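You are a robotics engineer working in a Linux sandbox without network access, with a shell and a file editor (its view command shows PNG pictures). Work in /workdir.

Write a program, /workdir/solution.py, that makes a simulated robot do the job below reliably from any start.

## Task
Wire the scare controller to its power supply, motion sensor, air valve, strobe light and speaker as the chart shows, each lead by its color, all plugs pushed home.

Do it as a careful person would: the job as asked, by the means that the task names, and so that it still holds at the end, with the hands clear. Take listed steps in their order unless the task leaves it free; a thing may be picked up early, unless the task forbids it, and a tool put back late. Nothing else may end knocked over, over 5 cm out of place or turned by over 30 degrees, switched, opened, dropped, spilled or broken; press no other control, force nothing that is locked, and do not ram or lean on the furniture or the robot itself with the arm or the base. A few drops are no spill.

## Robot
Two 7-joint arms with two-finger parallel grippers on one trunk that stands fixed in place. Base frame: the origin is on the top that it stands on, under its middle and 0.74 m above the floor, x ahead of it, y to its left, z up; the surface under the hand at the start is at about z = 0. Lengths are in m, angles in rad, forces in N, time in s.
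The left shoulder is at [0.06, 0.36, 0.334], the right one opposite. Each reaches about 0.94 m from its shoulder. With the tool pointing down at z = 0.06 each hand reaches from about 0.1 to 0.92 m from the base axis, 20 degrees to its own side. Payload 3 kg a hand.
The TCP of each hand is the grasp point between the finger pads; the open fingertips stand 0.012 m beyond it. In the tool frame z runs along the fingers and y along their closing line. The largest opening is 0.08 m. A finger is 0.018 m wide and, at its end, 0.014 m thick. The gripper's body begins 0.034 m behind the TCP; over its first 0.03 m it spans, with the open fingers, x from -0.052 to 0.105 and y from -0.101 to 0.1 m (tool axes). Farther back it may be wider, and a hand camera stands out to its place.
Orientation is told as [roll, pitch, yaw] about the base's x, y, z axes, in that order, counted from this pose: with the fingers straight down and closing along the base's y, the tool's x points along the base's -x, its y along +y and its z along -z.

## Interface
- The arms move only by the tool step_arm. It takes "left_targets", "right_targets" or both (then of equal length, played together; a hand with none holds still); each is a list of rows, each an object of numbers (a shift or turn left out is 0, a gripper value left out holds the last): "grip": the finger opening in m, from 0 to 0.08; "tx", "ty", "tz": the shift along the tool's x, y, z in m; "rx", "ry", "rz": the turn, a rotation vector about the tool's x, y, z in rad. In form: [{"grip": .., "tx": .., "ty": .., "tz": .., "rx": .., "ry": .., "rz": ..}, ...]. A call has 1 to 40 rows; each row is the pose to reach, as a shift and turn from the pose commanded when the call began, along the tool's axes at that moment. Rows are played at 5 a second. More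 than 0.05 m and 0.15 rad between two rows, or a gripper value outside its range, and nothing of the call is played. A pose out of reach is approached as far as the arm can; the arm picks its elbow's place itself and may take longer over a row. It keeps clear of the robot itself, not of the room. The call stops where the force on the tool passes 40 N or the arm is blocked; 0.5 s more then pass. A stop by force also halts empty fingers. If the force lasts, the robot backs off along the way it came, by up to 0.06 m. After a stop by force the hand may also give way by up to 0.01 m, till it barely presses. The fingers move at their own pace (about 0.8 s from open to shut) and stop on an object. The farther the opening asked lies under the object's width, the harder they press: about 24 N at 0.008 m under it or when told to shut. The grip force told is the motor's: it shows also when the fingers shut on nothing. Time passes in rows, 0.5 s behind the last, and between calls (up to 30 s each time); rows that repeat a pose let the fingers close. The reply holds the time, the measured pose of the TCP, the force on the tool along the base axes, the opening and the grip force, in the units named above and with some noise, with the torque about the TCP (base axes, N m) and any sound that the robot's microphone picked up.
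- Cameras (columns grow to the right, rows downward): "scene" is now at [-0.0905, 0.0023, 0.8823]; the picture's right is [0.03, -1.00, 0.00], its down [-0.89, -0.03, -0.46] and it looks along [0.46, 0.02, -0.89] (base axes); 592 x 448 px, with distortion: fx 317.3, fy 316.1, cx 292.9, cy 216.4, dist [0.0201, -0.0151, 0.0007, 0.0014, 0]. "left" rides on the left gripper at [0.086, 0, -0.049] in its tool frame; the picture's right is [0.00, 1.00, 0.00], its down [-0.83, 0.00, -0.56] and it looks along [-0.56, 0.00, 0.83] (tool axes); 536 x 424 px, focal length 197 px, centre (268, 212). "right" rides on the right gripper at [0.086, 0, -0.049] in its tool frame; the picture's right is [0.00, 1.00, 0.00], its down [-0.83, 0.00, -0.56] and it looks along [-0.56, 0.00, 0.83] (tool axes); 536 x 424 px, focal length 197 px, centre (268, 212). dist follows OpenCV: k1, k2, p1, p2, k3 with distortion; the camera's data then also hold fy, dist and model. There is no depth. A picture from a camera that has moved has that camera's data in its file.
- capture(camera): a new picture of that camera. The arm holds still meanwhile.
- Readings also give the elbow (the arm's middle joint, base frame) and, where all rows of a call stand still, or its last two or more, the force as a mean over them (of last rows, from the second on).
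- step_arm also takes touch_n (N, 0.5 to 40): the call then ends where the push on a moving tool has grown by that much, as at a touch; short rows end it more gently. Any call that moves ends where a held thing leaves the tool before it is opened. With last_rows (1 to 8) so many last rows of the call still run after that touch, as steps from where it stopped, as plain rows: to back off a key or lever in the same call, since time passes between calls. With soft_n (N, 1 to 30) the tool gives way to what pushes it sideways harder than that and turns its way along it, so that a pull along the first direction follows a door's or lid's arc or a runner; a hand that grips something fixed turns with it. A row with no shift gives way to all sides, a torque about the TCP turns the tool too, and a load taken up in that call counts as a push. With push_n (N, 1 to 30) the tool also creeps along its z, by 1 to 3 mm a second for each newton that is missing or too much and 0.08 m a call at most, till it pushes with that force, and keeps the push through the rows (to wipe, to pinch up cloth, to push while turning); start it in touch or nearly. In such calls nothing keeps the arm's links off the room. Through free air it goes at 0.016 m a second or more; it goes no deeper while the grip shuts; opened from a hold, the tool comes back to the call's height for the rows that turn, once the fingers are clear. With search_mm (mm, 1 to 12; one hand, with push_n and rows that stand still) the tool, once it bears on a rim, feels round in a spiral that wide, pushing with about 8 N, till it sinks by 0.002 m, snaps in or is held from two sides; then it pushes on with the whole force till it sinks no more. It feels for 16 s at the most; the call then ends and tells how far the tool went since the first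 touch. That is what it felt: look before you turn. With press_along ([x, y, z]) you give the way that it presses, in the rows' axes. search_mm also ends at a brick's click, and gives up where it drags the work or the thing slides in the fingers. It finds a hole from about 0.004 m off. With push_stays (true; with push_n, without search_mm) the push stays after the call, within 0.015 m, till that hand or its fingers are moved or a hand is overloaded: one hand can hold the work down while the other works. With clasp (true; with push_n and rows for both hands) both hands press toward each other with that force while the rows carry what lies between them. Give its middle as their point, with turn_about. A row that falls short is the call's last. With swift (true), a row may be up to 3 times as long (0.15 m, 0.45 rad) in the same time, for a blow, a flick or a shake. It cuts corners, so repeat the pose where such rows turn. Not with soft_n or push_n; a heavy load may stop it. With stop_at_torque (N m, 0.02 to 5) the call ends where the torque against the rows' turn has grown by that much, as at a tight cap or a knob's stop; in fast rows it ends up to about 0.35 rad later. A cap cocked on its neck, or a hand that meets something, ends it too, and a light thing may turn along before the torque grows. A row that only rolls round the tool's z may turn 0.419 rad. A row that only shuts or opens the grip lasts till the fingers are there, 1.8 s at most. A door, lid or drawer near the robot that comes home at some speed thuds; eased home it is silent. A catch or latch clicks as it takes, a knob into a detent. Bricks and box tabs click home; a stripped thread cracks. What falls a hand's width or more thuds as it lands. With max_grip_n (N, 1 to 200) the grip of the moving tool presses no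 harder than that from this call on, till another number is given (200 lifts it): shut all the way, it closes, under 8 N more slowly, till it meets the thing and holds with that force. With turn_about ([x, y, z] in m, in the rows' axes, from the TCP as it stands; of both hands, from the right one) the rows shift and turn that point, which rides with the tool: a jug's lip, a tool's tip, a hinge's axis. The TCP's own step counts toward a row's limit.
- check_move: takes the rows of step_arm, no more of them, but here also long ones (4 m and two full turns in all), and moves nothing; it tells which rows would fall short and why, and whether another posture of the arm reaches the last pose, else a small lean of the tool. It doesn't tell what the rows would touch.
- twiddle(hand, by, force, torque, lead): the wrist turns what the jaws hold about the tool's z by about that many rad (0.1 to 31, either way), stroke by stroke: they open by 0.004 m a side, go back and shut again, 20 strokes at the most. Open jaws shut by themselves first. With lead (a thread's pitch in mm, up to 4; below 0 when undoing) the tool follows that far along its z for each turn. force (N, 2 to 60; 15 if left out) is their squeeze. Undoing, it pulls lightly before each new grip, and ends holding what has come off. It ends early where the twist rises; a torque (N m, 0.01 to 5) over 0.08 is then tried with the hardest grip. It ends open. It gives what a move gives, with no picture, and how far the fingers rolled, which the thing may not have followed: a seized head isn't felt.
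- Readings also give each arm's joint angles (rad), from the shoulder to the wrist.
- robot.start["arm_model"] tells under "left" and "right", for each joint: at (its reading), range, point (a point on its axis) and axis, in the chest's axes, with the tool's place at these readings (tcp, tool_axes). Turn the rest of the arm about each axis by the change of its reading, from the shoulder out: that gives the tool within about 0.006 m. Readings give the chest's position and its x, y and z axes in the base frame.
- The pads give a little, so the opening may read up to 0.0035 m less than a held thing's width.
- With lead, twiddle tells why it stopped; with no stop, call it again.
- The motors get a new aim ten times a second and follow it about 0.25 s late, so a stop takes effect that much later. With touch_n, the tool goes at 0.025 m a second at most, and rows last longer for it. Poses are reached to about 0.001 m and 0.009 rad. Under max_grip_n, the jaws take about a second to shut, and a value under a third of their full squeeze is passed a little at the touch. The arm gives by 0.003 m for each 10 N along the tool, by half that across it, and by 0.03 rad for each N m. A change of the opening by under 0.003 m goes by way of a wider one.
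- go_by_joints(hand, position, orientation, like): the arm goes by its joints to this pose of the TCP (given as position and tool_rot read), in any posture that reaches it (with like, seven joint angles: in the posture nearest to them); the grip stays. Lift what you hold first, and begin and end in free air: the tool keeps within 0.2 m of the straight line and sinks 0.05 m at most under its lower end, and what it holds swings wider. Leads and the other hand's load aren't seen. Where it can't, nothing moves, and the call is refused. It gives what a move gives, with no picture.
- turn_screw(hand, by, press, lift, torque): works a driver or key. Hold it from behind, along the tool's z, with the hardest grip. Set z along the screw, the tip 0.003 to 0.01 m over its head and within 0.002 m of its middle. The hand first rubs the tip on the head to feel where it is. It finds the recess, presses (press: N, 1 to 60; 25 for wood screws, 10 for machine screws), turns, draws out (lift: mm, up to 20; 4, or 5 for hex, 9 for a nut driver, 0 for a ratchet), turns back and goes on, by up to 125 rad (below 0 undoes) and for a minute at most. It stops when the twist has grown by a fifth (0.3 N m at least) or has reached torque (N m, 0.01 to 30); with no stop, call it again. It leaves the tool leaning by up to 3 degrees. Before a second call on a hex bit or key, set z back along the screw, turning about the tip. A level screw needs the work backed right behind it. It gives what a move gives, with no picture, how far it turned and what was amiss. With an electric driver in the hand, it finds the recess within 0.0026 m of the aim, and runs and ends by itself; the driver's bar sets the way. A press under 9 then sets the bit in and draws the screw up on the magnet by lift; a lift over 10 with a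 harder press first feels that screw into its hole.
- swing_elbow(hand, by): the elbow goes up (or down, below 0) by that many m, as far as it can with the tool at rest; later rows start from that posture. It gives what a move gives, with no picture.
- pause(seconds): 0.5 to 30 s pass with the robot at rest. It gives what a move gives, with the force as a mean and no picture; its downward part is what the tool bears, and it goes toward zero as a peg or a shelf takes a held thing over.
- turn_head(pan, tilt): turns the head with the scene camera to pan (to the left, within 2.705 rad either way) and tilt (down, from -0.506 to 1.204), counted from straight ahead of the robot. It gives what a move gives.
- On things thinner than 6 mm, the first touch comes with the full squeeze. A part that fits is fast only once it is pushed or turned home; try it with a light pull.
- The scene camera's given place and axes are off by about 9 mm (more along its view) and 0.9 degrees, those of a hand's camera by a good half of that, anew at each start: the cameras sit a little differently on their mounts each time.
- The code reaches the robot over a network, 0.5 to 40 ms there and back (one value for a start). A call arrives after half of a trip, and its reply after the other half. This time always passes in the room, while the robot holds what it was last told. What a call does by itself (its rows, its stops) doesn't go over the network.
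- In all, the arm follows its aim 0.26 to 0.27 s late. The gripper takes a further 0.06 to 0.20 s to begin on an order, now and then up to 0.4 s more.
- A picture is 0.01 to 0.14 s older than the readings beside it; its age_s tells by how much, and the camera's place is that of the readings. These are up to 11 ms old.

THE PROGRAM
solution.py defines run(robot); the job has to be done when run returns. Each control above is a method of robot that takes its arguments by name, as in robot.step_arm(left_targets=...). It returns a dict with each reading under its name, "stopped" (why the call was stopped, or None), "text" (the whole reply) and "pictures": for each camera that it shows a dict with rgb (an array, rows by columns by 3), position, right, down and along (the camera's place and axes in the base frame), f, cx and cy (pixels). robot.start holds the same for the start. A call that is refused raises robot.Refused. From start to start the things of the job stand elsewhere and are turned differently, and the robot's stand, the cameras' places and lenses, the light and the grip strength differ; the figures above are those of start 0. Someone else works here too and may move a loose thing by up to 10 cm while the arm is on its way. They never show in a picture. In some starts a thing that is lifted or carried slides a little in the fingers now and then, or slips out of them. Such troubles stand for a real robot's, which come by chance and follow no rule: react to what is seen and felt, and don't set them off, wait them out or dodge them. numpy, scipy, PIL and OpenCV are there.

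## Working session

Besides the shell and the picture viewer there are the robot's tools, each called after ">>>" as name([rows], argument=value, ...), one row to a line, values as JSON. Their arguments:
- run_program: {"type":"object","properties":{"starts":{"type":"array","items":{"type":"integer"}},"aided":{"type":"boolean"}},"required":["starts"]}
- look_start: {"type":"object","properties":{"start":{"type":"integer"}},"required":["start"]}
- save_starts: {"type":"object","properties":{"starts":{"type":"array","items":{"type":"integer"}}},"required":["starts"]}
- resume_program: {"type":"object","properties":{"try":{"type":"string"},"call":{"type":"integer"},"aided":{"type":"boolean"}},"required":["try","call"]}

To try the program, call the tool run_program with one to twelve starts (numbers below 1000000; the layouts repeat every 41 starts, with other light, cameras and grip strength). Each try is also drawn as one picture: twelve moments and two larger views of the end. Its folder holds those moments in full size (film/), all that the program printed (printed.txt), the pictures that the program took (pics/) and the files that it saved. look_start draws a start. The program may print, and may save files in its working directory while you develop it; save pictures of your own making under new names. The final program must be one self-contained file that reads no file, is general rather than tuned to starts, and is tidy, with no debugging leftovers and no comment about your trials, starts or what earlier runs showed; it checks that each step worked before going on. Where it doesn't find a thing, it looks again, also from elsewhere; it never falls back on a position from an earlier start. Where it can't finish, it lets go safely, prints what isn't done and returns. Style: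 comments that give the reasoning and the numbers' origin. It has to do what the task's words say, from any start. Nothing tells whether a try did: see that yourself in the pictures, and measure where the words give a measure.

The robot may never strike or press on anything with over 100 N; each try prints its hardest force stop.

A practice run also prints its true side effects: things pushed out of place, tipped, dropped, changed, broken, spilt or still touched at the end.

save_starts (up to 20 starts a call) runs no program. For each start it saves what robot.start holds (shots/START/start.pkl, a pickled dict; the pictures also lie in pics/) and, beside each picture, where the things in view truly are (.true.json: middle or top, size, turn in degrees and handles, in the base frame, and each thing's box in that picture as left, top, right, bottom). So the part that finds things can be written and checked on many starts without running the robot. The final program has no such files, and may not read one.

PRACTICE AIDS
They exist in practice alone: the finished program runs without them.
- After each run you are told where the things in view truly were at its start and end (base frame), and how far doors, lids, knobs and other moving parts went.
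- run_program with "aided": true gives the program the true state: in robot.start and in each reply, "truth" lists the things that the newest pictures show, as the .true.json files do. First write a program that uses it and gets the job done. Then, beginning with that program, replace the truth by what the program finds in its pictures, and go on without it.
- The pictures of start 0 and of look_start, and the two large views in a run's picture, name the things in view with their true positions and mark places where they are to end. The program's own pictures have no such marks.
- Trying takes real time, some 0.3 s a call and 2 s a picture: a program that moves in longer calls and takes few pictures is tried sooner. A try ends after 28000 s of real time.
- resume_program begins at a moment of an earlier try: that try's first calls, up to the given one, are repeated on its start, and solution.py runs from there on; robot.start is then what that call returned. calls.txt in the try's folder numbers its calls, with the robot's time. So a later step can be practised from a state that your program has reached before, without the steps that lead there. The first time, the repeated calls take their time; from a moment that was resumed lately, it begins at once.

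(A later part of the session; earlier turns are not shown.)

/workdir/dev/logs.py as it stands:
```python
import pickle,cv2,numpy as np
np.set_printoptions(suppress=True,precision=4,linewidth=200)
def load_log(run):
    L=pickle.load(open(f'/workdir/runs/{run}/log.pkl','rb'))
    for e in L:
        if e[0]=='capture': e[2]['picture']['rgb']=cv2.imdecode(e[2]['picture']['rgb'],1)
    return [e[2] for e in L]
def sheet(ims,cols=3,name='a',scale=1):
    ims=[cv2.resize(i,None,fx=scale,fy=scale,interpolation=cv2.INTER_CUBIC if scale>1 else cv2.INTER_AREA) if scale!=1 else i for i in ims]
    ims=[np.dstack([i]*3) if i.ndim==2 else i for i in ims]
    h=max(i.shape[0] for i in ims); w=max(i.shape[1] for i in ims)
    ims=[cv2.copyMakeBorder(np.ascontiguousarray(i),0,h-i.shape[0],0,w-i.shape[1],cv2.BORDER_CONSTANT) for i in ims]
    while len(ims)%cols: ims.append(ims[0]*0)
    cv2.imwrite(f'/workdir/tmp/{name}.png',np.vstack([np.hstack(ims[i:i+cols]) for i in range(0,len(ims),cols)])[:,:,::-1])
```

View /workdir/tmp/a.png

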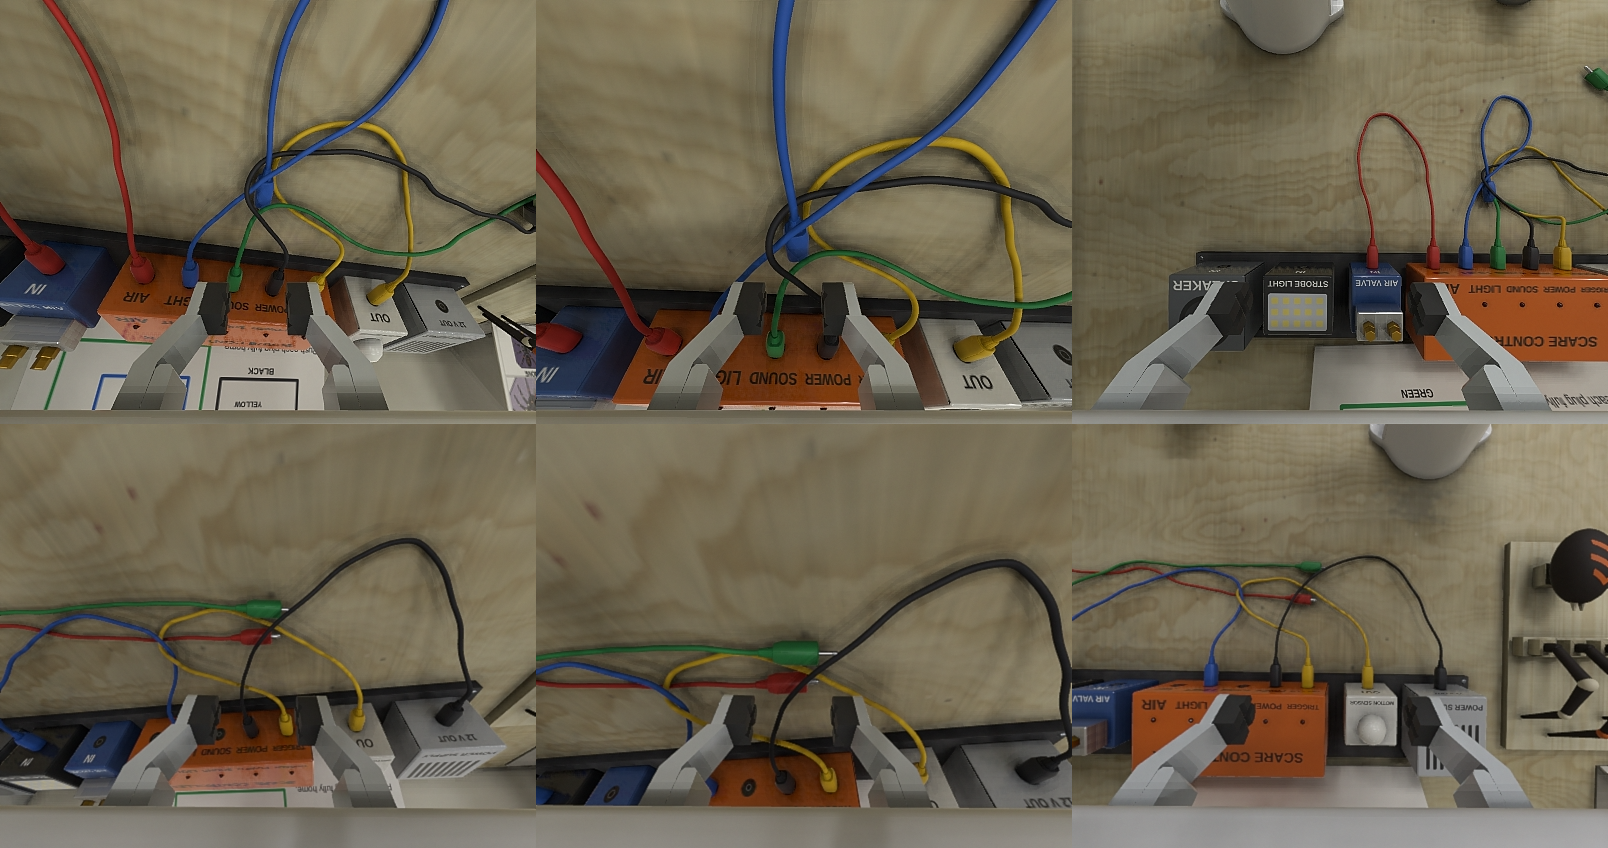

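```bash
cd /workdir/dev; ls; wc -l p*.py harness.py lib.py; cat build.sh; cat p1_geom.py
```

```text
all.py
build.sh
harness.py
lib.py
logs.py
p1_geom.py
p2_board.py
p3_leads.py
p4_bench.py
p5_hand.py
p6_plan.py
p7_job.py
seat.py
t1.py
t10.py
t11.py
t12.py
t13.py
t14.py
t15.py
t16.py
t17.py
t18.py
t2.py
t3.py
t4.py
t5.py
t6.py
t7.py
t8.py
t9.py
t_board.py
x_collect.py
x_reach.py
  146 p1_geom.py
   99 p2_board.py
  184 p3_leads.py
  102 p4_bench.py
  126 p5_hand.py
  297 p6_plan.py
  341 p7_job.py
   64 harness.py
   39 lib.py
 1398 total
cd /workdir/dev
cat p1_geom.py p2_board.py p3_leads.py p4_bench.py p5_hand.py p6_plan.py p7_job.py > all.py
if [ "$1" = final ]; then grep -v -E '^\s*(dbg|note)\(|# dbg\(' all.py > ../solution.py; else cat all.py harness.py > ../solution.py; fi
python3 -m py_compile ../solution.py
import collections
import dataclasses
import functools
import itertools

import cv2
import numpy as np
from scipy import ndimage, sparse
from scipy.optimize import least_squares, minimize
from scipy.sparse.csgraph import dijkstra
from scipy.spatial.transform import Rotation

# ---------------------------------------------------------------- the job's things
# Board frame: origin on the bench under the controller's middle socket, x into the
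# devices' front faces, y to the left, z up.  Sizes were measured in hand-camera
# pictures and by touch; where the board stands is found anew in every run.
SOCKET_Y = np.array([0.270, 0.170, 0.088, 0.044, 0.0, -0.044, -0.088, -0.170, -0.263, -0.370])
SOCKET_Z = 0.042
SOCKETS = np.stack([np.zeros(10), SOCKET_Y, np.full(10, SOCKET_Z)], axis=1)
CONTROLLER = ((0.0, 0.090), (-0.113, 0.113), (0.014, 0.078))
PLATE = ((-0.013, 0.110), (-0.416, 0.333), (0.0, 0.014))
DEVICES = ((0.0, 0.100), (-0.410, 0.320), (0.0, 0.078))
FIXTURES = [PLATE, DEVICES,
            ((0.010, 0.050), (0.150, 0.190), (0.0, 0.098)),          # the sensor's dome
            ((0.028, 0.070), (-0.192, -0.148), (0.0, 0.112)),        # the valve's fittings
            ((-0.228, 0.100), (0.381, 0.700), (0.0, 0.020)),         # the stand of other parts
            ((-0.228, 0.100), (0.395, 0.700), (0.0, 0.100)),         # and what is on it
            ((-0.600, 0.400), (-0.900, -0.600), (0.0, 2.0))]         # the wall on the right
CABLE_LENGTH = {"yellow": 0.43, "red": 0.43, "green": 0.50, "blue": 0.43, "black": 0.43}

HANDS = ("left", "right")
DOWN = np.diag([-1.0, 1.0, -1.0])        # the tool's axes at zero roll, pitch and yaw


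def turn_z(angle):
    c, s = np.cos(angle), np.sin(angle)
    return np.array([[c, -s, 0.0], [s, c, 0.0], [0.0, 0.0, 1.0]])


def make_pose(position, yaw=0.0, lean=0.0, roll=0.0):
    """A tool pose: it faces along yaw with its camera behind, the fingers lean forward,
    and the whole hand is then rolled about the level line that it faces along."""
    return np.array([*position, yaw, lean, roll], float)


def tool_axes(pose):
    return Rotation.from_euler("ZXY", [pose[3], pose[5], -pose[4]]).as_matrix() @ DOWN


def shifted(pose, shift):
    return pose + np.r_[shift, 0.0, 0.0, 0.0]


def at_height(pose, z):
    return shifted(pose, [0.0, 0.0, z - pose[2]])


def heading(angle):
    return np.array([np.cos(angle), np.sin(angle), 0.0])


def wrap(angle):
    return (angle + np.pi) % (2 * np.pi) - np.pi


def box_corners(box):
    return np.array([[x, y, z] for x in box[0] for y in box[1] for z in box[2]])


class Board:
    """The place of the device board in the base frame."""

    def __init__(self, x, y, yaw):
        self.origin = np.array([x, y, 0.0])
        self.yaw = yaw
        self.axes = turn_z(yaw)

    def to_base(self, points):
        return np.asarray(points, float) @ self.axes.T + self.origin

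    def from_base(self, points):
        return (np.asarray(points, float) - self.origin) @ self.axes

    def socket(self, index):
        return self.to_base(SOCKETS[index])


class View:
    """One picture with its camera; mount is a correction (shift, turn) in camera axes."""

    def __init__(self, picture, mount=np.zeros(6)):
        self.picture = picture
        self.rgb = picture["rgb"]
        axes = np.stack([picture[k] for k in ("right", "down", "along")], axis=1)
        self.position = picture["position"] + axes @ mount[:3]
        self.axes = axes @ Rotation.from_rotvec(mount[3:]).as_matrix()
        self.focal = np.array([picture["f"], picture.get("fy", picture["f"])])
        self.centre = np.array([picture["cx"], picture["cy"]]) - 0.5
        self.dist = picture.get("dist")
        self.dark = np.zeros(self.rgb.shape[:2], np.uint8)   # where black can't be told
        self.pads = np.zeros_like(self.dark)                 # they mirror any plug's colour

    def shares(self):
        shares = colour_shares(self.rgb)
        shares["black"] *= 1 - self.dark
        return shares

    def mark(self, mask, corners):
        """Draw a convex thing into one of the masks."""
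        pairs = np.array(list(itertools.combinations(corners, 2)))
        points = np.linspace(pairs[:, 0], pairs[:, 1], 30).reshape(-1, 3)
        points = points[(points - self.position) @ self.axes[:, 2] > 0.02]
        if len(points):
            cv2.fillConvexPoly(mask, cv2.convexHull(np.int32(self.project(points).round())), 1)

    def trusted(self, pixels, colour):
        return 1.0 - (self.dark if colour == "black" else self.pads)[pixels[:, 1], pixels[:, 0]]

    def project(self, points):
        local = (np.asarray(points, float) - self.position) @ self.axes
        flat = local[..., :2] / np.maximum(local[..., 2:], 1e-3)
        if self.dist is not None:
            k1, k2, p1, p2, k3 = self.dist
            x, y = flat[..., 0], flat[..., 1]
            r2 = np.minimum(x * x + y * y, 2.0)
            gain = 1 + r2 * (k1 + r2 * (k2 + r2 * k3))
            flat = np.stack([x * gain + 2 * p1 * x * y + p2 * (r2 + 2 * x * x),
                             y * gain + p1 * (r2 + 2 * y * y) + 2 * p2 * x * y], axis=-1)
        return flat * self.focal + self.centre

    def on_level(self, pixels, z):
        """Where the rays through these pixels meet the height z (distortion left out)."""
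        flat = (np.asarray(pixels, float) - self.centre) / self.focal
        rays = np.concatenate([flat, np.ones_like(flat[..., :1])], axis=-1) @ self.axes.T
        return self.position + rays * (z - self.position[2]) / np.minimum(rays[..., 2:], -1e-3)

    def sample(self, image, points, outside=0.0):
        """The image's values at a 2-D array of points in space."""
        pixels = np.clip(self.project(points), -1e4, 1e4).astype(np.float32)
        return cv2.remap(image, pixels[..., 0], pixels[..., 1], cv2.INTER_LINEAR,
                         borderMode=cv2.BORDER_CONSTANT, borderValue=(outside,) * 4)


def shoulder(side):
    return np.array([0.06, 0.36 * side, 0.334])
```

```bash
cd /workdir/dev; cat p2_board.py p3_leads.py
```

```text
# ---------------------------------------------------------------- finding the board
def is_orange(rgb):
    """The controller's paint, by colour ratios so that brightness doesn't matter."""
    red, green, blue = np.moveaxis(rgb.astype(np.float32) + 4, -1, 0)
    return (red > 1.65 * green) & (red < 4.0 * green) & (blue < 0.64 * green)


def rough_board(view):
    """The board to about 0.02 m, from the controller's outline; None if it isn't seen whole."""
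    mask = is_orange(view.rgb).astype(np.uint8)
    for operation in (cv2.MORPH_CLOSE, cv2.MORPH_OPEN):      # lettering out, thin things out
        mask = cv2.morphologyEx(mask, operation, np.ones((5, 5)))
    count, labels, stats, centres = cv2.connectedComponentsWithStats(mask)
    if count < 2:
        return None
    largest = 1 + np.argmax(stats[1:, cv2.CC_STAT_AREA])
    mask = (labels == largest).astype(np.float32)

    def mismatch(place):
        drawn = np.zeros(mask.shape, np.uint8)
        corners = view.project(Board(*place).to_base(box_corners(CONTROLLER)))
        cv2.fillConvexPoly(drawn, cv2.convexHull(np.round(corners * 16).astype(np.int32)), 255,
                           cv2.LINE_AA, 4)
        return np.abs(drawn / 255 - mask).sum() / mask.sum()

    middle = view.on_level(centres[largest], np.mean(CONTROLLER[2]))
    guess = np.array([middle[0] - np.mean(CONTROLLER[0]), middle[1], 0.0])
    simplex = np.vstack([guess, guess + np.diag([0.01, 0.01, 0.05])])
    best = minimize(mismatch, guess, method="Nelder-Mead",
                    options=dict(initial_simplex=simplex, xatol=3e-4, fatol=1e-3))
    return Board(*best.x) if best.fun < 0.3 else None


def round_marks(view, board):
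    """Centres (board y, z) of the socket-like marks on the devices' front faces.

    A socket is a dark disc with a metal ring.  The faces are drawn flat, and a place counts
    where the grey values within 11 mm depend on little else than the distance from it.
    """
    cell = 0.0005
    z, y = np.meshgrid(np.arange(0.0, 0.085, cell), np.arange(-0.44, 0.34, cell), indexing="ij")
    points = board.to_base(np.stack([0 * y, y, z], axis=-1))
    face = view.sample(view.rgb.astype(np.float32).mean(axis=2), points)
    seen = view.sample(np.ones(view.rgb.shape[:2], np.float32), points)
    radius = np.hypot(*np.mgrid[-22:23, -22:23])
    whole = (radius <= 22).astype(np.float32)
    mean = cv2.filter2D(face, -1, whole / whole.sum())
    spread = cv2.filter2D(face * face, -1, whole / whole.sum()) - mean ** 2
    explained = np.zeros_like(face)
    for inner in np.arange(0, 22, 1.375):
        ring = ((radius >= inner) & (radius < inner + 1.375)).astype(np.float32)
        explained += (cv2.filter2D(face, -1, ring / ring.sum()) - mean) ** 2 * ring.sum()
    score = explained / whole.sum() / (spread + 4.0)         # 4: the variance of the grain
    score[cv2.erode(seen, whole.astype(np.uint8)) < 1] = 0
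    marks = []
    for row, column in np.argwhere((score > 0.5) & (score == cv2.dilate(score, np.ones((21, 21))))):
        near = np.s_[max(row - 2, 0):row + 3, max(column - 2, 0):column + 3]
        weight = np.maximum(score[near] - 0.85 * score[row, column], 0)
        marks.append([np.average(y[near], weights=weight), np.average(z[near], weights=weight)])
    return np.array(marks).reshape(-1, 2)


def sight_sockets(view, board, rough):
    """{socket: its pixel}.  With a rough board, the controller's row of five is searched for."""
    marks = round_marks(view, board)
    found = {}
    if rough:
        for first, last in itertools.permutations(marks, 2):
            if 0.13 < first[0] - last[0] < 0.23 and abs(first[1] - last[1]) < 0.015:
                gaps = np.linalg.norm(np.linspace(first, last, 5)[:, None] - marks, axis=2)
                if gaps.min(axis=1).max() < 0.003 and abs(first[0] + last[0]) < 0.08:
                    found = dict(zip(range(2, 7), marks[gaps.argmin(axis=1)]))
    elif len(marks):
        for socket, y in enumerate(SOCKET_Y):
            gaps = np.linalg.norm(marks - [y, SOCKET_Z], axis=1)
            if gaps.min() < 0.012:
                found[socket] = marks[gaps.argmin()]
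    return {socket: view.project(board.to_base([0.0, *mark])) for socket, mark in found.items()}


def adjust(board, sightings):
    """The board and both cameras' mounts that explain all (hand, picture, sockets) best.

    Gives the board, {hand: mount} and the typical miss in pixels.
    """
    def misses(values):
        fitted, mounts = Board(*values[:3]), dict(zip(HANDS, values[3:].reshape(2, 6)))
        return np.concatenate([
            (View(picture, mounts[hand]).project(fitted.socket(list(sockets)))
             - list(sockets.values())).ravel() for hand, picture, sockets in sightings])

    # Pixels are good to about 0.4; a mount is off by some 6 mm and half a degree.
    spread = np.tile([0.006] * 3 + [0.01] * 3, 2)
    start = np.r_[board.origin[:2], board.yaw, np.zeros(12)]
    best = least_squares(lambda values: np.r_[misses(values) / 0.4, values[3:] / spread], start,
                         loss="soft_l1", f_scale=2.0, x_scale=0.01).x
    return Board(*best[:3]), dict(zip(HANDS, best[3:].reshape(2, 6))), np.median(abs(misses(best)))


# ---------------------------------------------------------------- seeing the leads
# Hues are (log red/green, log blue/green), which light and shade leave alone.
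HUES = {"yellow": (0.21, -1.30), "red": (1.03, -0.11), "green": (-0.66, -0.52),
        "blue": (-0.39, 0.56), "black": (0.02, 0.0)}
BENCH_HUE = np.array([0.10, -0.26], np.float32)


def hues(rgb):
    red, green, blue = np.log(np.moveaxis(rgb.astype(np.float32) + 4, -1, 0))
    return np.stack([red - green, blue - green], axis=-1)


def ramp(values, low, high):
    return np.clip((values - low) / (high - low), 0, 1)


def colour_shares(rgb):
    """For each lead colour, a picture of how much each pixel belongs to it (0 to 1)."""
    hue = hues(cv2.GaussianBlur(rgb.astype(np.float32), (0, 0), 0.6))
    bench = np.linalg.norm(hue - BENCH_HUE, axis=2) < 0.12
    bench_hue = np.median(hue[bench], axis=0) if bench.sum() > 5000 else BENCH_HUE
    hue -= bench_hue
    strength = np.linalg.norm(hue, axis=2) + 1e-6
    shares = {}
    for colour, pure in HUES.items():
        pure = np.float32(pure) - bench_hue
        along = hue @ pure / np.linalg.norm(pure)
        if colour != "black":
            likeness = 0.91 if colour == "yellow" else 0.80  # orange lies close to yellow
            shares[colour] = (ramp(along / np.linalg.norm(pure), 0.17, 0.70)
                              * ramp(along / strength, likeness, likeness + 0.05))
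            continue
        # Black is dark and grey: shadows keep the bench's hue, and stains are lighter.  A
        # far black cable is too thin to show its hue, so any thin dark line counts as well.
        grey = rgb.astype(np.float32).mean(axis=2) + 1
        lit = cv2.blur(grey * bench, (91, 91)) + 0.02 * np.percentile(grey, 70)
        lit /= cv2.blur(bench.astype(np.float32), (91, 91)) + 0.02
        patch = ramp(along, 0.04, 0.15) * ramp(grey / lit, 0.85, 0.62)
        line = ramp(grey / cv2.morphologyEx(grey, cv2.MORPH_CLOSE, np.ones((7, 7))), 0.85, 0.65)
        coloured = cv2.dilate(ramp(np.linalg.norm(hue - pure / 2, axis=2), 0.28, 0.40),
                              np.ones((5, 5)))
        shares[colour] = np.maximum(patch, line) * (1 - coloured)
    return shares


def read_chart(view, board):
    """{colour: (left socket, right socket)} as the chart shows it, or None.

    The chart draws the devices side by side as they stand on the board, the controller in
    orange, with a plug of the lead's colour under every socket.
    """
    rgb = view.rgb
    mask = is_orange(rgb).astype(np.uint8)
    real = view.project(board.to_base(box_corners(CONTROLLER)))
    cv2.fillConvexPoly(mask, cv2.convexHull(np.int32(real)), 0)
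    mask = cv2.morphologyEx(mask, cv2.MORPH_CLOSE, np.ones((7, 7)))
    mask = cv2.morphologyEx(mask, cv2.MORPH_OPEN, np.ones((15, 15)))
    outlines = cv2.findContours(mask, cv2.RETR_EXTERNAL, cv2.CHAIN_APPROX_SIMPLE)[0]
    if not outlines:
        return None
    # The hand's camera hangs upside down: the box's lower edge has the lowest row numbers,
    # and its left end the higher column.
    corners = cv2.boxPoints(cv2.minAreaRect(max(outlines, key=cv2.contourArea)))
    corners = corners[np.argsort(corners[:, 1])]
    right, left = corners[:2][np.argsort(corners[:2, 0])]
    down = corners[:2].mean(axis=0) - corners[2:].mean(axis=0)
    steps = np.arange(-1.3, 2.7, 0.004)                      # in widths of the orange box
    for below in (0.14, 0.2, 0.28, 0.36):                    # in its heights
        line = (left + below * down + steps[:, None] * (right - left)).astype(np.float32)
        strip = cv2.remap(rgb, line[None, :, 0], line[None, :, 1], cv2.INTER_LINEAR,
                          borderMode=cv2.BORDER_REPLICATE)[0].astype(np.float32)
        ink = strip.min(axis=1) < 0.6 * np.median(strip.min(axis=1))
        runs = [run for run, in ndimage.find_objects(ndimage.label(ink)[0])
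                if 3 < run.stop - run.start < 40]
        seen = [hues(np.median(strip[run], axis=0)) for run in runs]
        colours = [min(HUES, key=lambda c: np.linalg.norm(hue - HUES[c])) for hue in seen]
        on_controller = [i for i, run in enumerate(runs) if 0 < steps[run].mean() < 1]
        if sorted(colours) == sorted(2 * list(HUES)) and on_controller == [2, 3, 4, 5, 6]:
            return {c: tuple(i for i in range(10) if colours[i] == c) for c in HUES}
    return None


def prism(rings, squareness):
    """Points round the plug's axis; rings are (place along the axis, half width)."""
    angle = np.linspace(0, 2 * np.pi, 16, endpoint=False)
    reach = (np.abs(np.cos(angle)) ** squareness + np.abs(np.sin(angle)) ** squareness)
    unit = np.stack([np.cos(angle), np.sin(angle)], axis=1) / reach[:, None] ** (1 / squareness)
    return np.array([[x, *(half * point)] for x, half in rings for point in unit])


# A plug's own frame: origin in the middle of its body, x toward the pin.
PLUG_HALF_LENGTH, PLUG_HALF_WIDTH = 0.015, 0.007
PLUG_BODY = prism([(0.015, 0.0064), (0.013, 0.007), (-0.008, 0.007), (-0.015, 0.0055)], 3.8)
PLUG_SLEEVE = prism([(-0.015, 0.0042), (-0.026, 0.0022)], 2.0)
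CABLE_ROOM = prism([(-0.022, 0.0035), (-0.045, 0.008)], 2.0)     # wherever its cable may bend to


class Plug:
    def __init__(self, colour, centre, axes):
        self.colour, self.centre, self.axes = colour, np.asarray(centre, float), axes
        self.match = 0.0                 # how well its outline fits the pictures, up to 1
        self.covered = 0.0               # the share of its body that other leads hide

    @property
    def yaw(self):
        return np.arctan2(self.axes[1, 0], self.axes[0, 0])

    def place(self, points):
        return self.centre + np.asarray(points, float) @ self.axes.T

    def changed(self, change):
        """Shifted and turned by these six numbers, in its own frame."""
        turn = Rotation.from_rotvec(change[3:]).as_matrix()
        return Plug(self.colour, self.place(change[:3]), self.axes @ turn)


def depth_inside(corners, pixels):
    """How many pixels each of these lies inside the corners' convex outline."""
    outline = corners[cv2.convexHull(corners.astype(np.float32), returnPoints=False)[:, 0]]
    edges = np.roll(outline, -1, axis=0) - outline
    inward = edges[:, ::-1] * [-1, 1] / (np.linalg.norm(edges, axis=1, keepdims=True) + 1e-9)
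    return (pixels @ inward.T - (outline * inward).sum(axis=1)).min(axis=1)


def plug_depth(view, plug, pixels):
    return np.maximum(*(depth_inside(view.project(plug.place(part)), pixels)
                        for part in (PLUG_BODY, PLUG_SLEEVE)))


def pixels_round(view, plug, reach):
    """The pixels within reach of the plug, with their shares of its own and of other colours."""
    corners = view.project(plug.place(np.vstack([PLUG_BODY, PLUG_SLEEVE])))
    low = np.maximum(corners.min(axis=0) - reach, 0).astype(int)
    high = np.minimum(corners.max(axis=0) + reach + 1, view.rgb.shape[1::-1]).astype(int)
    pixels = np.mgrid[low[0]:max(high[0], low[0]), low[1]:max(high[1], low[1])].reshape(2, -1).T
    pixels = pixels[plug_depth(view, plug, pixels) > -reach]
    # The cable has the plug's colour, and would draw the outline along itself.
    pixels = pixels[depth_inside(view.project(plug.place(CABLE_ROOM)), pixels) < -1.0]
    at = pixels[:, 1], pixels[:, 0]
    others = [share[at] for colour, share in view.shares.items() if colour != plug.colour]
    return pixels, view.shares[plug.colour][at], np.max(others, axis=0)


def fit_plug(views, guess, spread):
    """The plug near the guess whose outline fits its colour in the views best.

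    spread tells how far each of the six numbers of Plug.changed is expected to be off.  A
    seventh number is fitted along: blur makes a colour spill over its edge by some 0.4 pixel.
    """
    spread = np.r_[spread, 0.4]
    free = spread > 0
    change = np.zeros(7)

    def misses(values, patches, blur):
        change[free] = values * spread[free]
        plug, spill = guess.changed(change[:6]), 0.15 + change[6]
        parts = [weight * (np.tanh((plug_depth(view, plug, pixels) + spill) / blur) / 2 + 0.5 - own)
                 for view, pixels, own, weight in patches]
        return np.concatenate(parts + [1.2 * values])

    values = np.zeros(free.sum())
    for reach, blur in ((12, 3.0), (5, 1.4), (3, 0.9)):      # first coarsely, then at the edge
        patches = []
        for view in views:
            pixels, own, other = pixels_round(view, guess.changed(change[:6]), reach)
            weight = 1 - ramp(other - own, 0.2, 0.6)         # other leads may hide it
            patches.append((view, pixels, own, weight * view.trusted(pixels, guess.colour)))
        values = least_squares(misses, values, args=(patches, blur), ftol=1e-3, max_nfev=12).x
        change[free] = values * spread[free]
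    plug = guess.changed(change[:6])
    matches = []
    for view in views:
        pixels, own, other = pixels_round(view, plug, 3)
        inside = plug_depth(view, plug, pixels) > 0
        weight = view.trusted(pixels, plug.colour) * (other - own < 0.4)
        matches.append((weight * own * inside).sum() / ((weight * np.maximum(own, inside)).sum() + 9))
        core = depth_inside(view.project(plug.place(PLUG_BODY)), pixels) > 1.5
        plug.covered = max(plug.covered, (core & (other - own > 0.5)).sum() / (core.sum() + 1))
    plug.match = min(matches)
    # A plug goes in at any roll about its pin, so the roll is not kept.
    plug.axes = plug.changed([0, 0, 0, -np.arctan2(plug.axes[2, 1], plug.axes[2, 2]), 0, 0]).axes
    return plug
```

```bash
cd /workdir/dev; cat p4_bench.py p5_hand.py
```

```text
# ---------------------------------------------------------------- the bench from above
CELL = 0.002
GRID = np.stack(np.meshgrid(np.arange(-0.42, -0.012, CELL), np.arange(-0.60, 0.46, CELL),
                            [0.006], indexing="ij"), axis=-1)[:, :, 0]
LYING = (0.004, 0.004, 0.001, 0.0, 0.03, 0.3)    # spread of a lying plug about a first guess


class Bench:
    """What the overhead views show: a map for each colour, and the loose plugs."""

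    def __init__(self, views, board):
        self.views, self.board = views, board
        points = board.to_base(GRID)
        # Each cell is taken from the view that looks at it most steeply.
        slant = np.array([np.linalg.norm(points - view.position, axis=2)
                          + 9 * (view.sample(1.0 - np.float32(view.dark), points) < 1)
                          for view in views])
        self.seen = slant.min(axis=0) < 9
        self.seen &= ~((GRID[..., 1] > 0.372) & (GRID[..., 0] > -0.235))     # the stand
        self.seen &= np.linalg.norm(points[..., :2], axis=2) > 0.09          # the mast
        for side in (1, -1):
            self.seen &= np.linalg.norm(points[..., :2] - shoulder(side)[:2], axis=2) > 0.085
        self.maps = {colour: self.seen * np.choose(slant.argmin(axis=0), [
            view.sample(view.shares[colour], points) for view in views]) for colour in HUES}
        self.plugs = {colour: self.find_plugs(colour) for colour in HUES}

    def cell(self, points):
        index = np.round((self.board.from_base(points) - GRID[0, 0]) / CELL).astype(int)
        return tuple(np.clip(index[..., k], 0, GRID.shape[k] - 1) for k in (0, 1))

    def find_plugs(self, colour):
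        """The two best plug-shaped patches of this colour."""
        own = self.maps[colour].astype(np.float32)
        others = np.max([m for c, m in self.maps.items() if c != colour], axis=0)
        filled = np.maximum(own, 0.5 * others).astype(np.float32)    # a lead may lie over it
        x, y = np.mgrid[-9:10, -9:10] * CELL
        angles = np.arange(0, np.pi, np.pi / 12)
        scores = []
        for angle in angles:
            along, across = (x * np.cos(a) + y * np.sin(a) for a in (angle, angle + np.pi / 2))
            body = np.float32((abs(along) < 0.0125) & (abs(across) < 0.0055))
            scores.append(np.minimum(cv2.filter2D(filled, -1, body / body.sum()),
                                     cv2.filter2D(own, -1, 1.3 * body / body.sum())))
        score = np.max(scores, axis=0)
        plugs = []
        for _ in range(7):
            at = np.unravel_index(score.argmax(), score.shape)
            if score[at] < 0.6:
                break
            centre = self.board.to_base([*GRID[at][:2], PLUG_HALF_WIDTH])
            yaw = self.board.yaw + angles[np.argmax([s[at] for s in scores])]
            view = min(self.views, key=lambda v: np.linalg.norm(v.position - centre))
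            # The sleeve and the cable behind it tell the plug's rear from its front.
            both = [fit_plug([view], Plug(colour, centre, turn_z(yaw + turn)), LYING)
                    for turn in (0, np.pi)]
            plug = max(both, key=lambda p: p.match + 0.3 * self.tail(p))
            if plug.match > 0.6:
                plugs.append(plug)
            for spot in (centre, *plug.place([[0.008, 0, 0], [-0.008, 0, 0], [-0.022, 0, 0]])):
                score[np.linalg.norm((GRID - self.board.from_base(spot))[..., :2], axis=2) < 0.011] = 0
        plugs.sort(key=lambda p: -p.match)
        return [p for i, p in enumerate(plugs)
                if all(np.linalg.norm(p.centre - better.centre) > 0.013 for better in plugs[:i])][:2]

    def tail(self, plug):
        """How much cable shows straight behind the plug, up to 1."""
        fan = np.stack(np.meshgrid(np.arange(-0.020, -0.040, -0.002),
                                   np.arange(-0.004, 0.005, 0.002), [0.0], indexing="ij"), axis=-1)
        own = self.maps[plug.colour][self.cell(plug.place(fan[:, :, 0]))]
        return ramp(own.max(axis=1), 0.1, 0.4).mean()

    def cables(self, points, ignore=None):
        """How much of any lead, except the colour to ignore, lies at each of these points."""
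        at = self.cell(points)
        return ramp(np.max([m[at] for c, m in self.maps.items() if c != ignore], axis=0), 0.1, 0.4)

    def trace(self, colour, start, end=None):
        """The cable's course from start to end; without an end, as far as it shows."""
        own = self.maps[colour]
        others = np.max([m for c, m in self.maps.items() if c != colour], axis=0)
        # The cheapest way follows the colour, ducks under other leads and avoids bare bench.
        cost = np.minimum(1 + 24 * ramp(own, 0.3, 0.05), 5 + 20 * ramp(others, 0.3, 0.05))
        cost[~self.seen] = 8
        index = np.arange(cost.size).reshape(cost.shape)
        pairs = [(index[:-1], index[1:], 1.0), (index[:, :-1], index[:, 1:], 1.0),
                 (index[:-1, :-1], index[1:, 1:], 1.41), (index[:-1, 1:], index[1:, :-1], 1.41)]
        first, second = (np.concatenate([pair[k].ravel() for pair in pairs]) for k in (0, 1))
        length = np.concatenate([np.full(pair[0].size, pair[2]) for pair in pairs])
        graph = sparse.csr_matrix((length * (cost.flat[first] + cost.flat[second]) / 2,
                                   (first, second)), shape=(cost.size, cost.size))
        effort, before = dijkstra(graph, False, index[self.cell(start)], return_predecessors=True)
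        if end is None:
            node = np.argmax(effort * (own.ravel() > 0.3) * (effort < 0.9 / CELL))
        else:
            node = index[self.cell(end)]
        course = []
        while node >= 0:
            course.append(GRID.reshape(-1, 3)[node])
            node = before[node]
        return self.board.to_base(ndimage.uniform_filter1d(course[::-1], 5, axis=0, mode="nearest"))


# ---------------------------------------------------------------- moving
class Trouble(Exception):
    """A step did not work out; the bench is looked at anew."""


class Hand:
    """One arm.  Every move is reckoned from the measured pose, so errors don't add up."""

    def __init__(self, job, name, side):
        self.job, self.robot, self.name, self.side = job, job.robot, name, side
        self.mount = np.zeros(6)
        self.yaw = 0.0                   # counted on through half turns, like the wrist joint

    def read(self, what):
        return np.array(self.job.reading[f"{self.name}_{what}"], float)

    @property
    def pose(self):
        yaw, roll, pitch = Rotation.from_euler("xyz", self.read("tool_rot")).as_euler("ZXY")
        return make_pose(self.read("position"), self.yaw + wrap(yaw - self.yaw), -pitch, roll)

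    @property
    def width(self):
        return float(self.read("gripper_width"))

    def span(self, pose):
        """From the shoulder to the wrist, which lies 0.207 m up the tool and 0.088 m aside."""
        axes = tool_axes(pose)
        x, y, z = (pose[:3] - 0.207 * axes[:, 2] - shoulder(self.side)) @ axes
        return np.hypot(np.hypot(x, y) - 0.088, z)

    def roll(self, pose):
        """About how far the last joint is turned in."""
        arm = pose[:3] - 0.207 * tool_axes(pose)[:, 2] - shoulder(self.side)
        return self.side * (np.arctan2(arm[1], arm[0]) - pose[3])

    def reaches(self, pose, margin=0.0):
        """A quick judgement from the arm's model.  The elbow's range gives spans of 0.213 to
        0.719 m, but under 0.25 m the arm swings its elbow out; it rolls from -2.08 to 3.65 rad."""
        return 0.25 + margin < self.span(pose) < 0.708 - margin and -1.9 < self.roll(pose) < 3.4

    def rows(self, poses, grip=None):
        start = self.pose
        axes = tool_axes(start)
        rows = []
        for pose in poses:
            shift = axes.T @ (pose[:3] - start[:3])
            turn = Rotation.from_matrix(axes.T @ tool_axes(pose)).as_rotvec()
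            row = dict(zip(("tx", "ty", "tz", "rx", "ry", "rz"), map(float, np.r_[shift, turn])))
            if grip is not None:
                row["grip"] = float(grip)
            rows.append(row)
        return {self.name + "_targets": rows}

    def path(self, waypoints, step, turn):
        poses, last = [], self.pose
        for pose in waypoints:
            change = pose - last
            count = max(np.linalg.norm(change[:3]) / step, np.linalg.norm(change[3:]) / turn, 1)
            poses += list(np.linspace(last, pose, int(np.ceil(count)) + 1)[1:])
            last = pose
        return poses

    def can_follow(self, *waypoints):
        try:
            reply = self.robot.check_move(**self.rows(self.path(waypoints, 0.25, 1.0)))
        except self.robot.Refused:
            return False
        return "fall short" not in reply["text"]

    def play(self, poses, grip=None, **options):
        """One call; tells whether it ran to its end."""
        reply = self.job.reading = self.robot.step_arm(**self.rows(poses, grip), **options)
        self.yaw = poses[-1][3]
        self.yaw = self.pose[3]
        return not reply["stopped"] and "out of reach" not in reply["text"]

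    def try_move(self, *waypoints, grip=None, step=0.04, hold=0, **options):
        poses = self.path(waypoints, step, 0.125) + [waypoints[-1]] * hold
        while poses:
            # A call has 40 rows at most, and its rotation vectors must stay under half a turn.
            turned = np.cumsum(np.linalg.norm(np.diff([self.pose, *poses], axis=0)[:, 3:], axis=1))
            count = min(40, np.searchsorted(turned, 2.7))
            if not self.play(poses[:count], grip, **options):
                return False
            poses = poses[count:]
        return True

    def move(self, *waypoints, **options):
        if not self.try_move(*waypoints, **options):
            raise Trouble(self.job.reading["stopped"] or "a pose is out of reach")

    def travel(self, pose):
        """Go to a pose high over the bench and arrive with the elbow upright.  Left to
        itself, the elbow wanders from move to move, and in time it would meet the wall."""
        if self.pose[2] < 0.15:
            self.move(at_height(self.pose, 0.16))
        inward = -self.roll(make_pose(pose[:3]))
        turn = Rotation.from_matrix(tool_axes(pose) @ DOWN).as_euler("xyz")
        try:
            self.job.reading = self.robot.go_by_joints(
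                hand=self.name, position=pose[:3].tolist(), orientation=turn.tolist(),
                like=[inward, 0.3, 0.0, 1.9, 0.0, 1.2, inward])
            self.yaw = pose[3]
        except self.robot.Refused:
            note("go_by_joints refused")
            self.move(pose)
        if self.job.reading["stopped"]:
            raise Trouble(self.job.reading["stopped"])

    def grip(self, opening):
        self.play([self.pose], opening)

    def look(self):
        view = View(self.robot.capture(camera=self.name)["pictures"][self.name], self.mount)
        if self.job.board:
            for box in (PLATE, DEVICES):
                view.mark(view.dark, self.job.board.to_base(box_corners(box)))
        pose, inner = self.pose, self.width / 2
        for side in (1, -1):
            pad = ((-0.0095, 0.0095), (side * (inner - 0.001), side * (inner + 0.015)), (-0.012, 0.0125))
            view.mark(view.pads, pose[:3] + box_corners(pad) @ tool_axes(pose).T)
        view.dark |= view.pads
        return view
```

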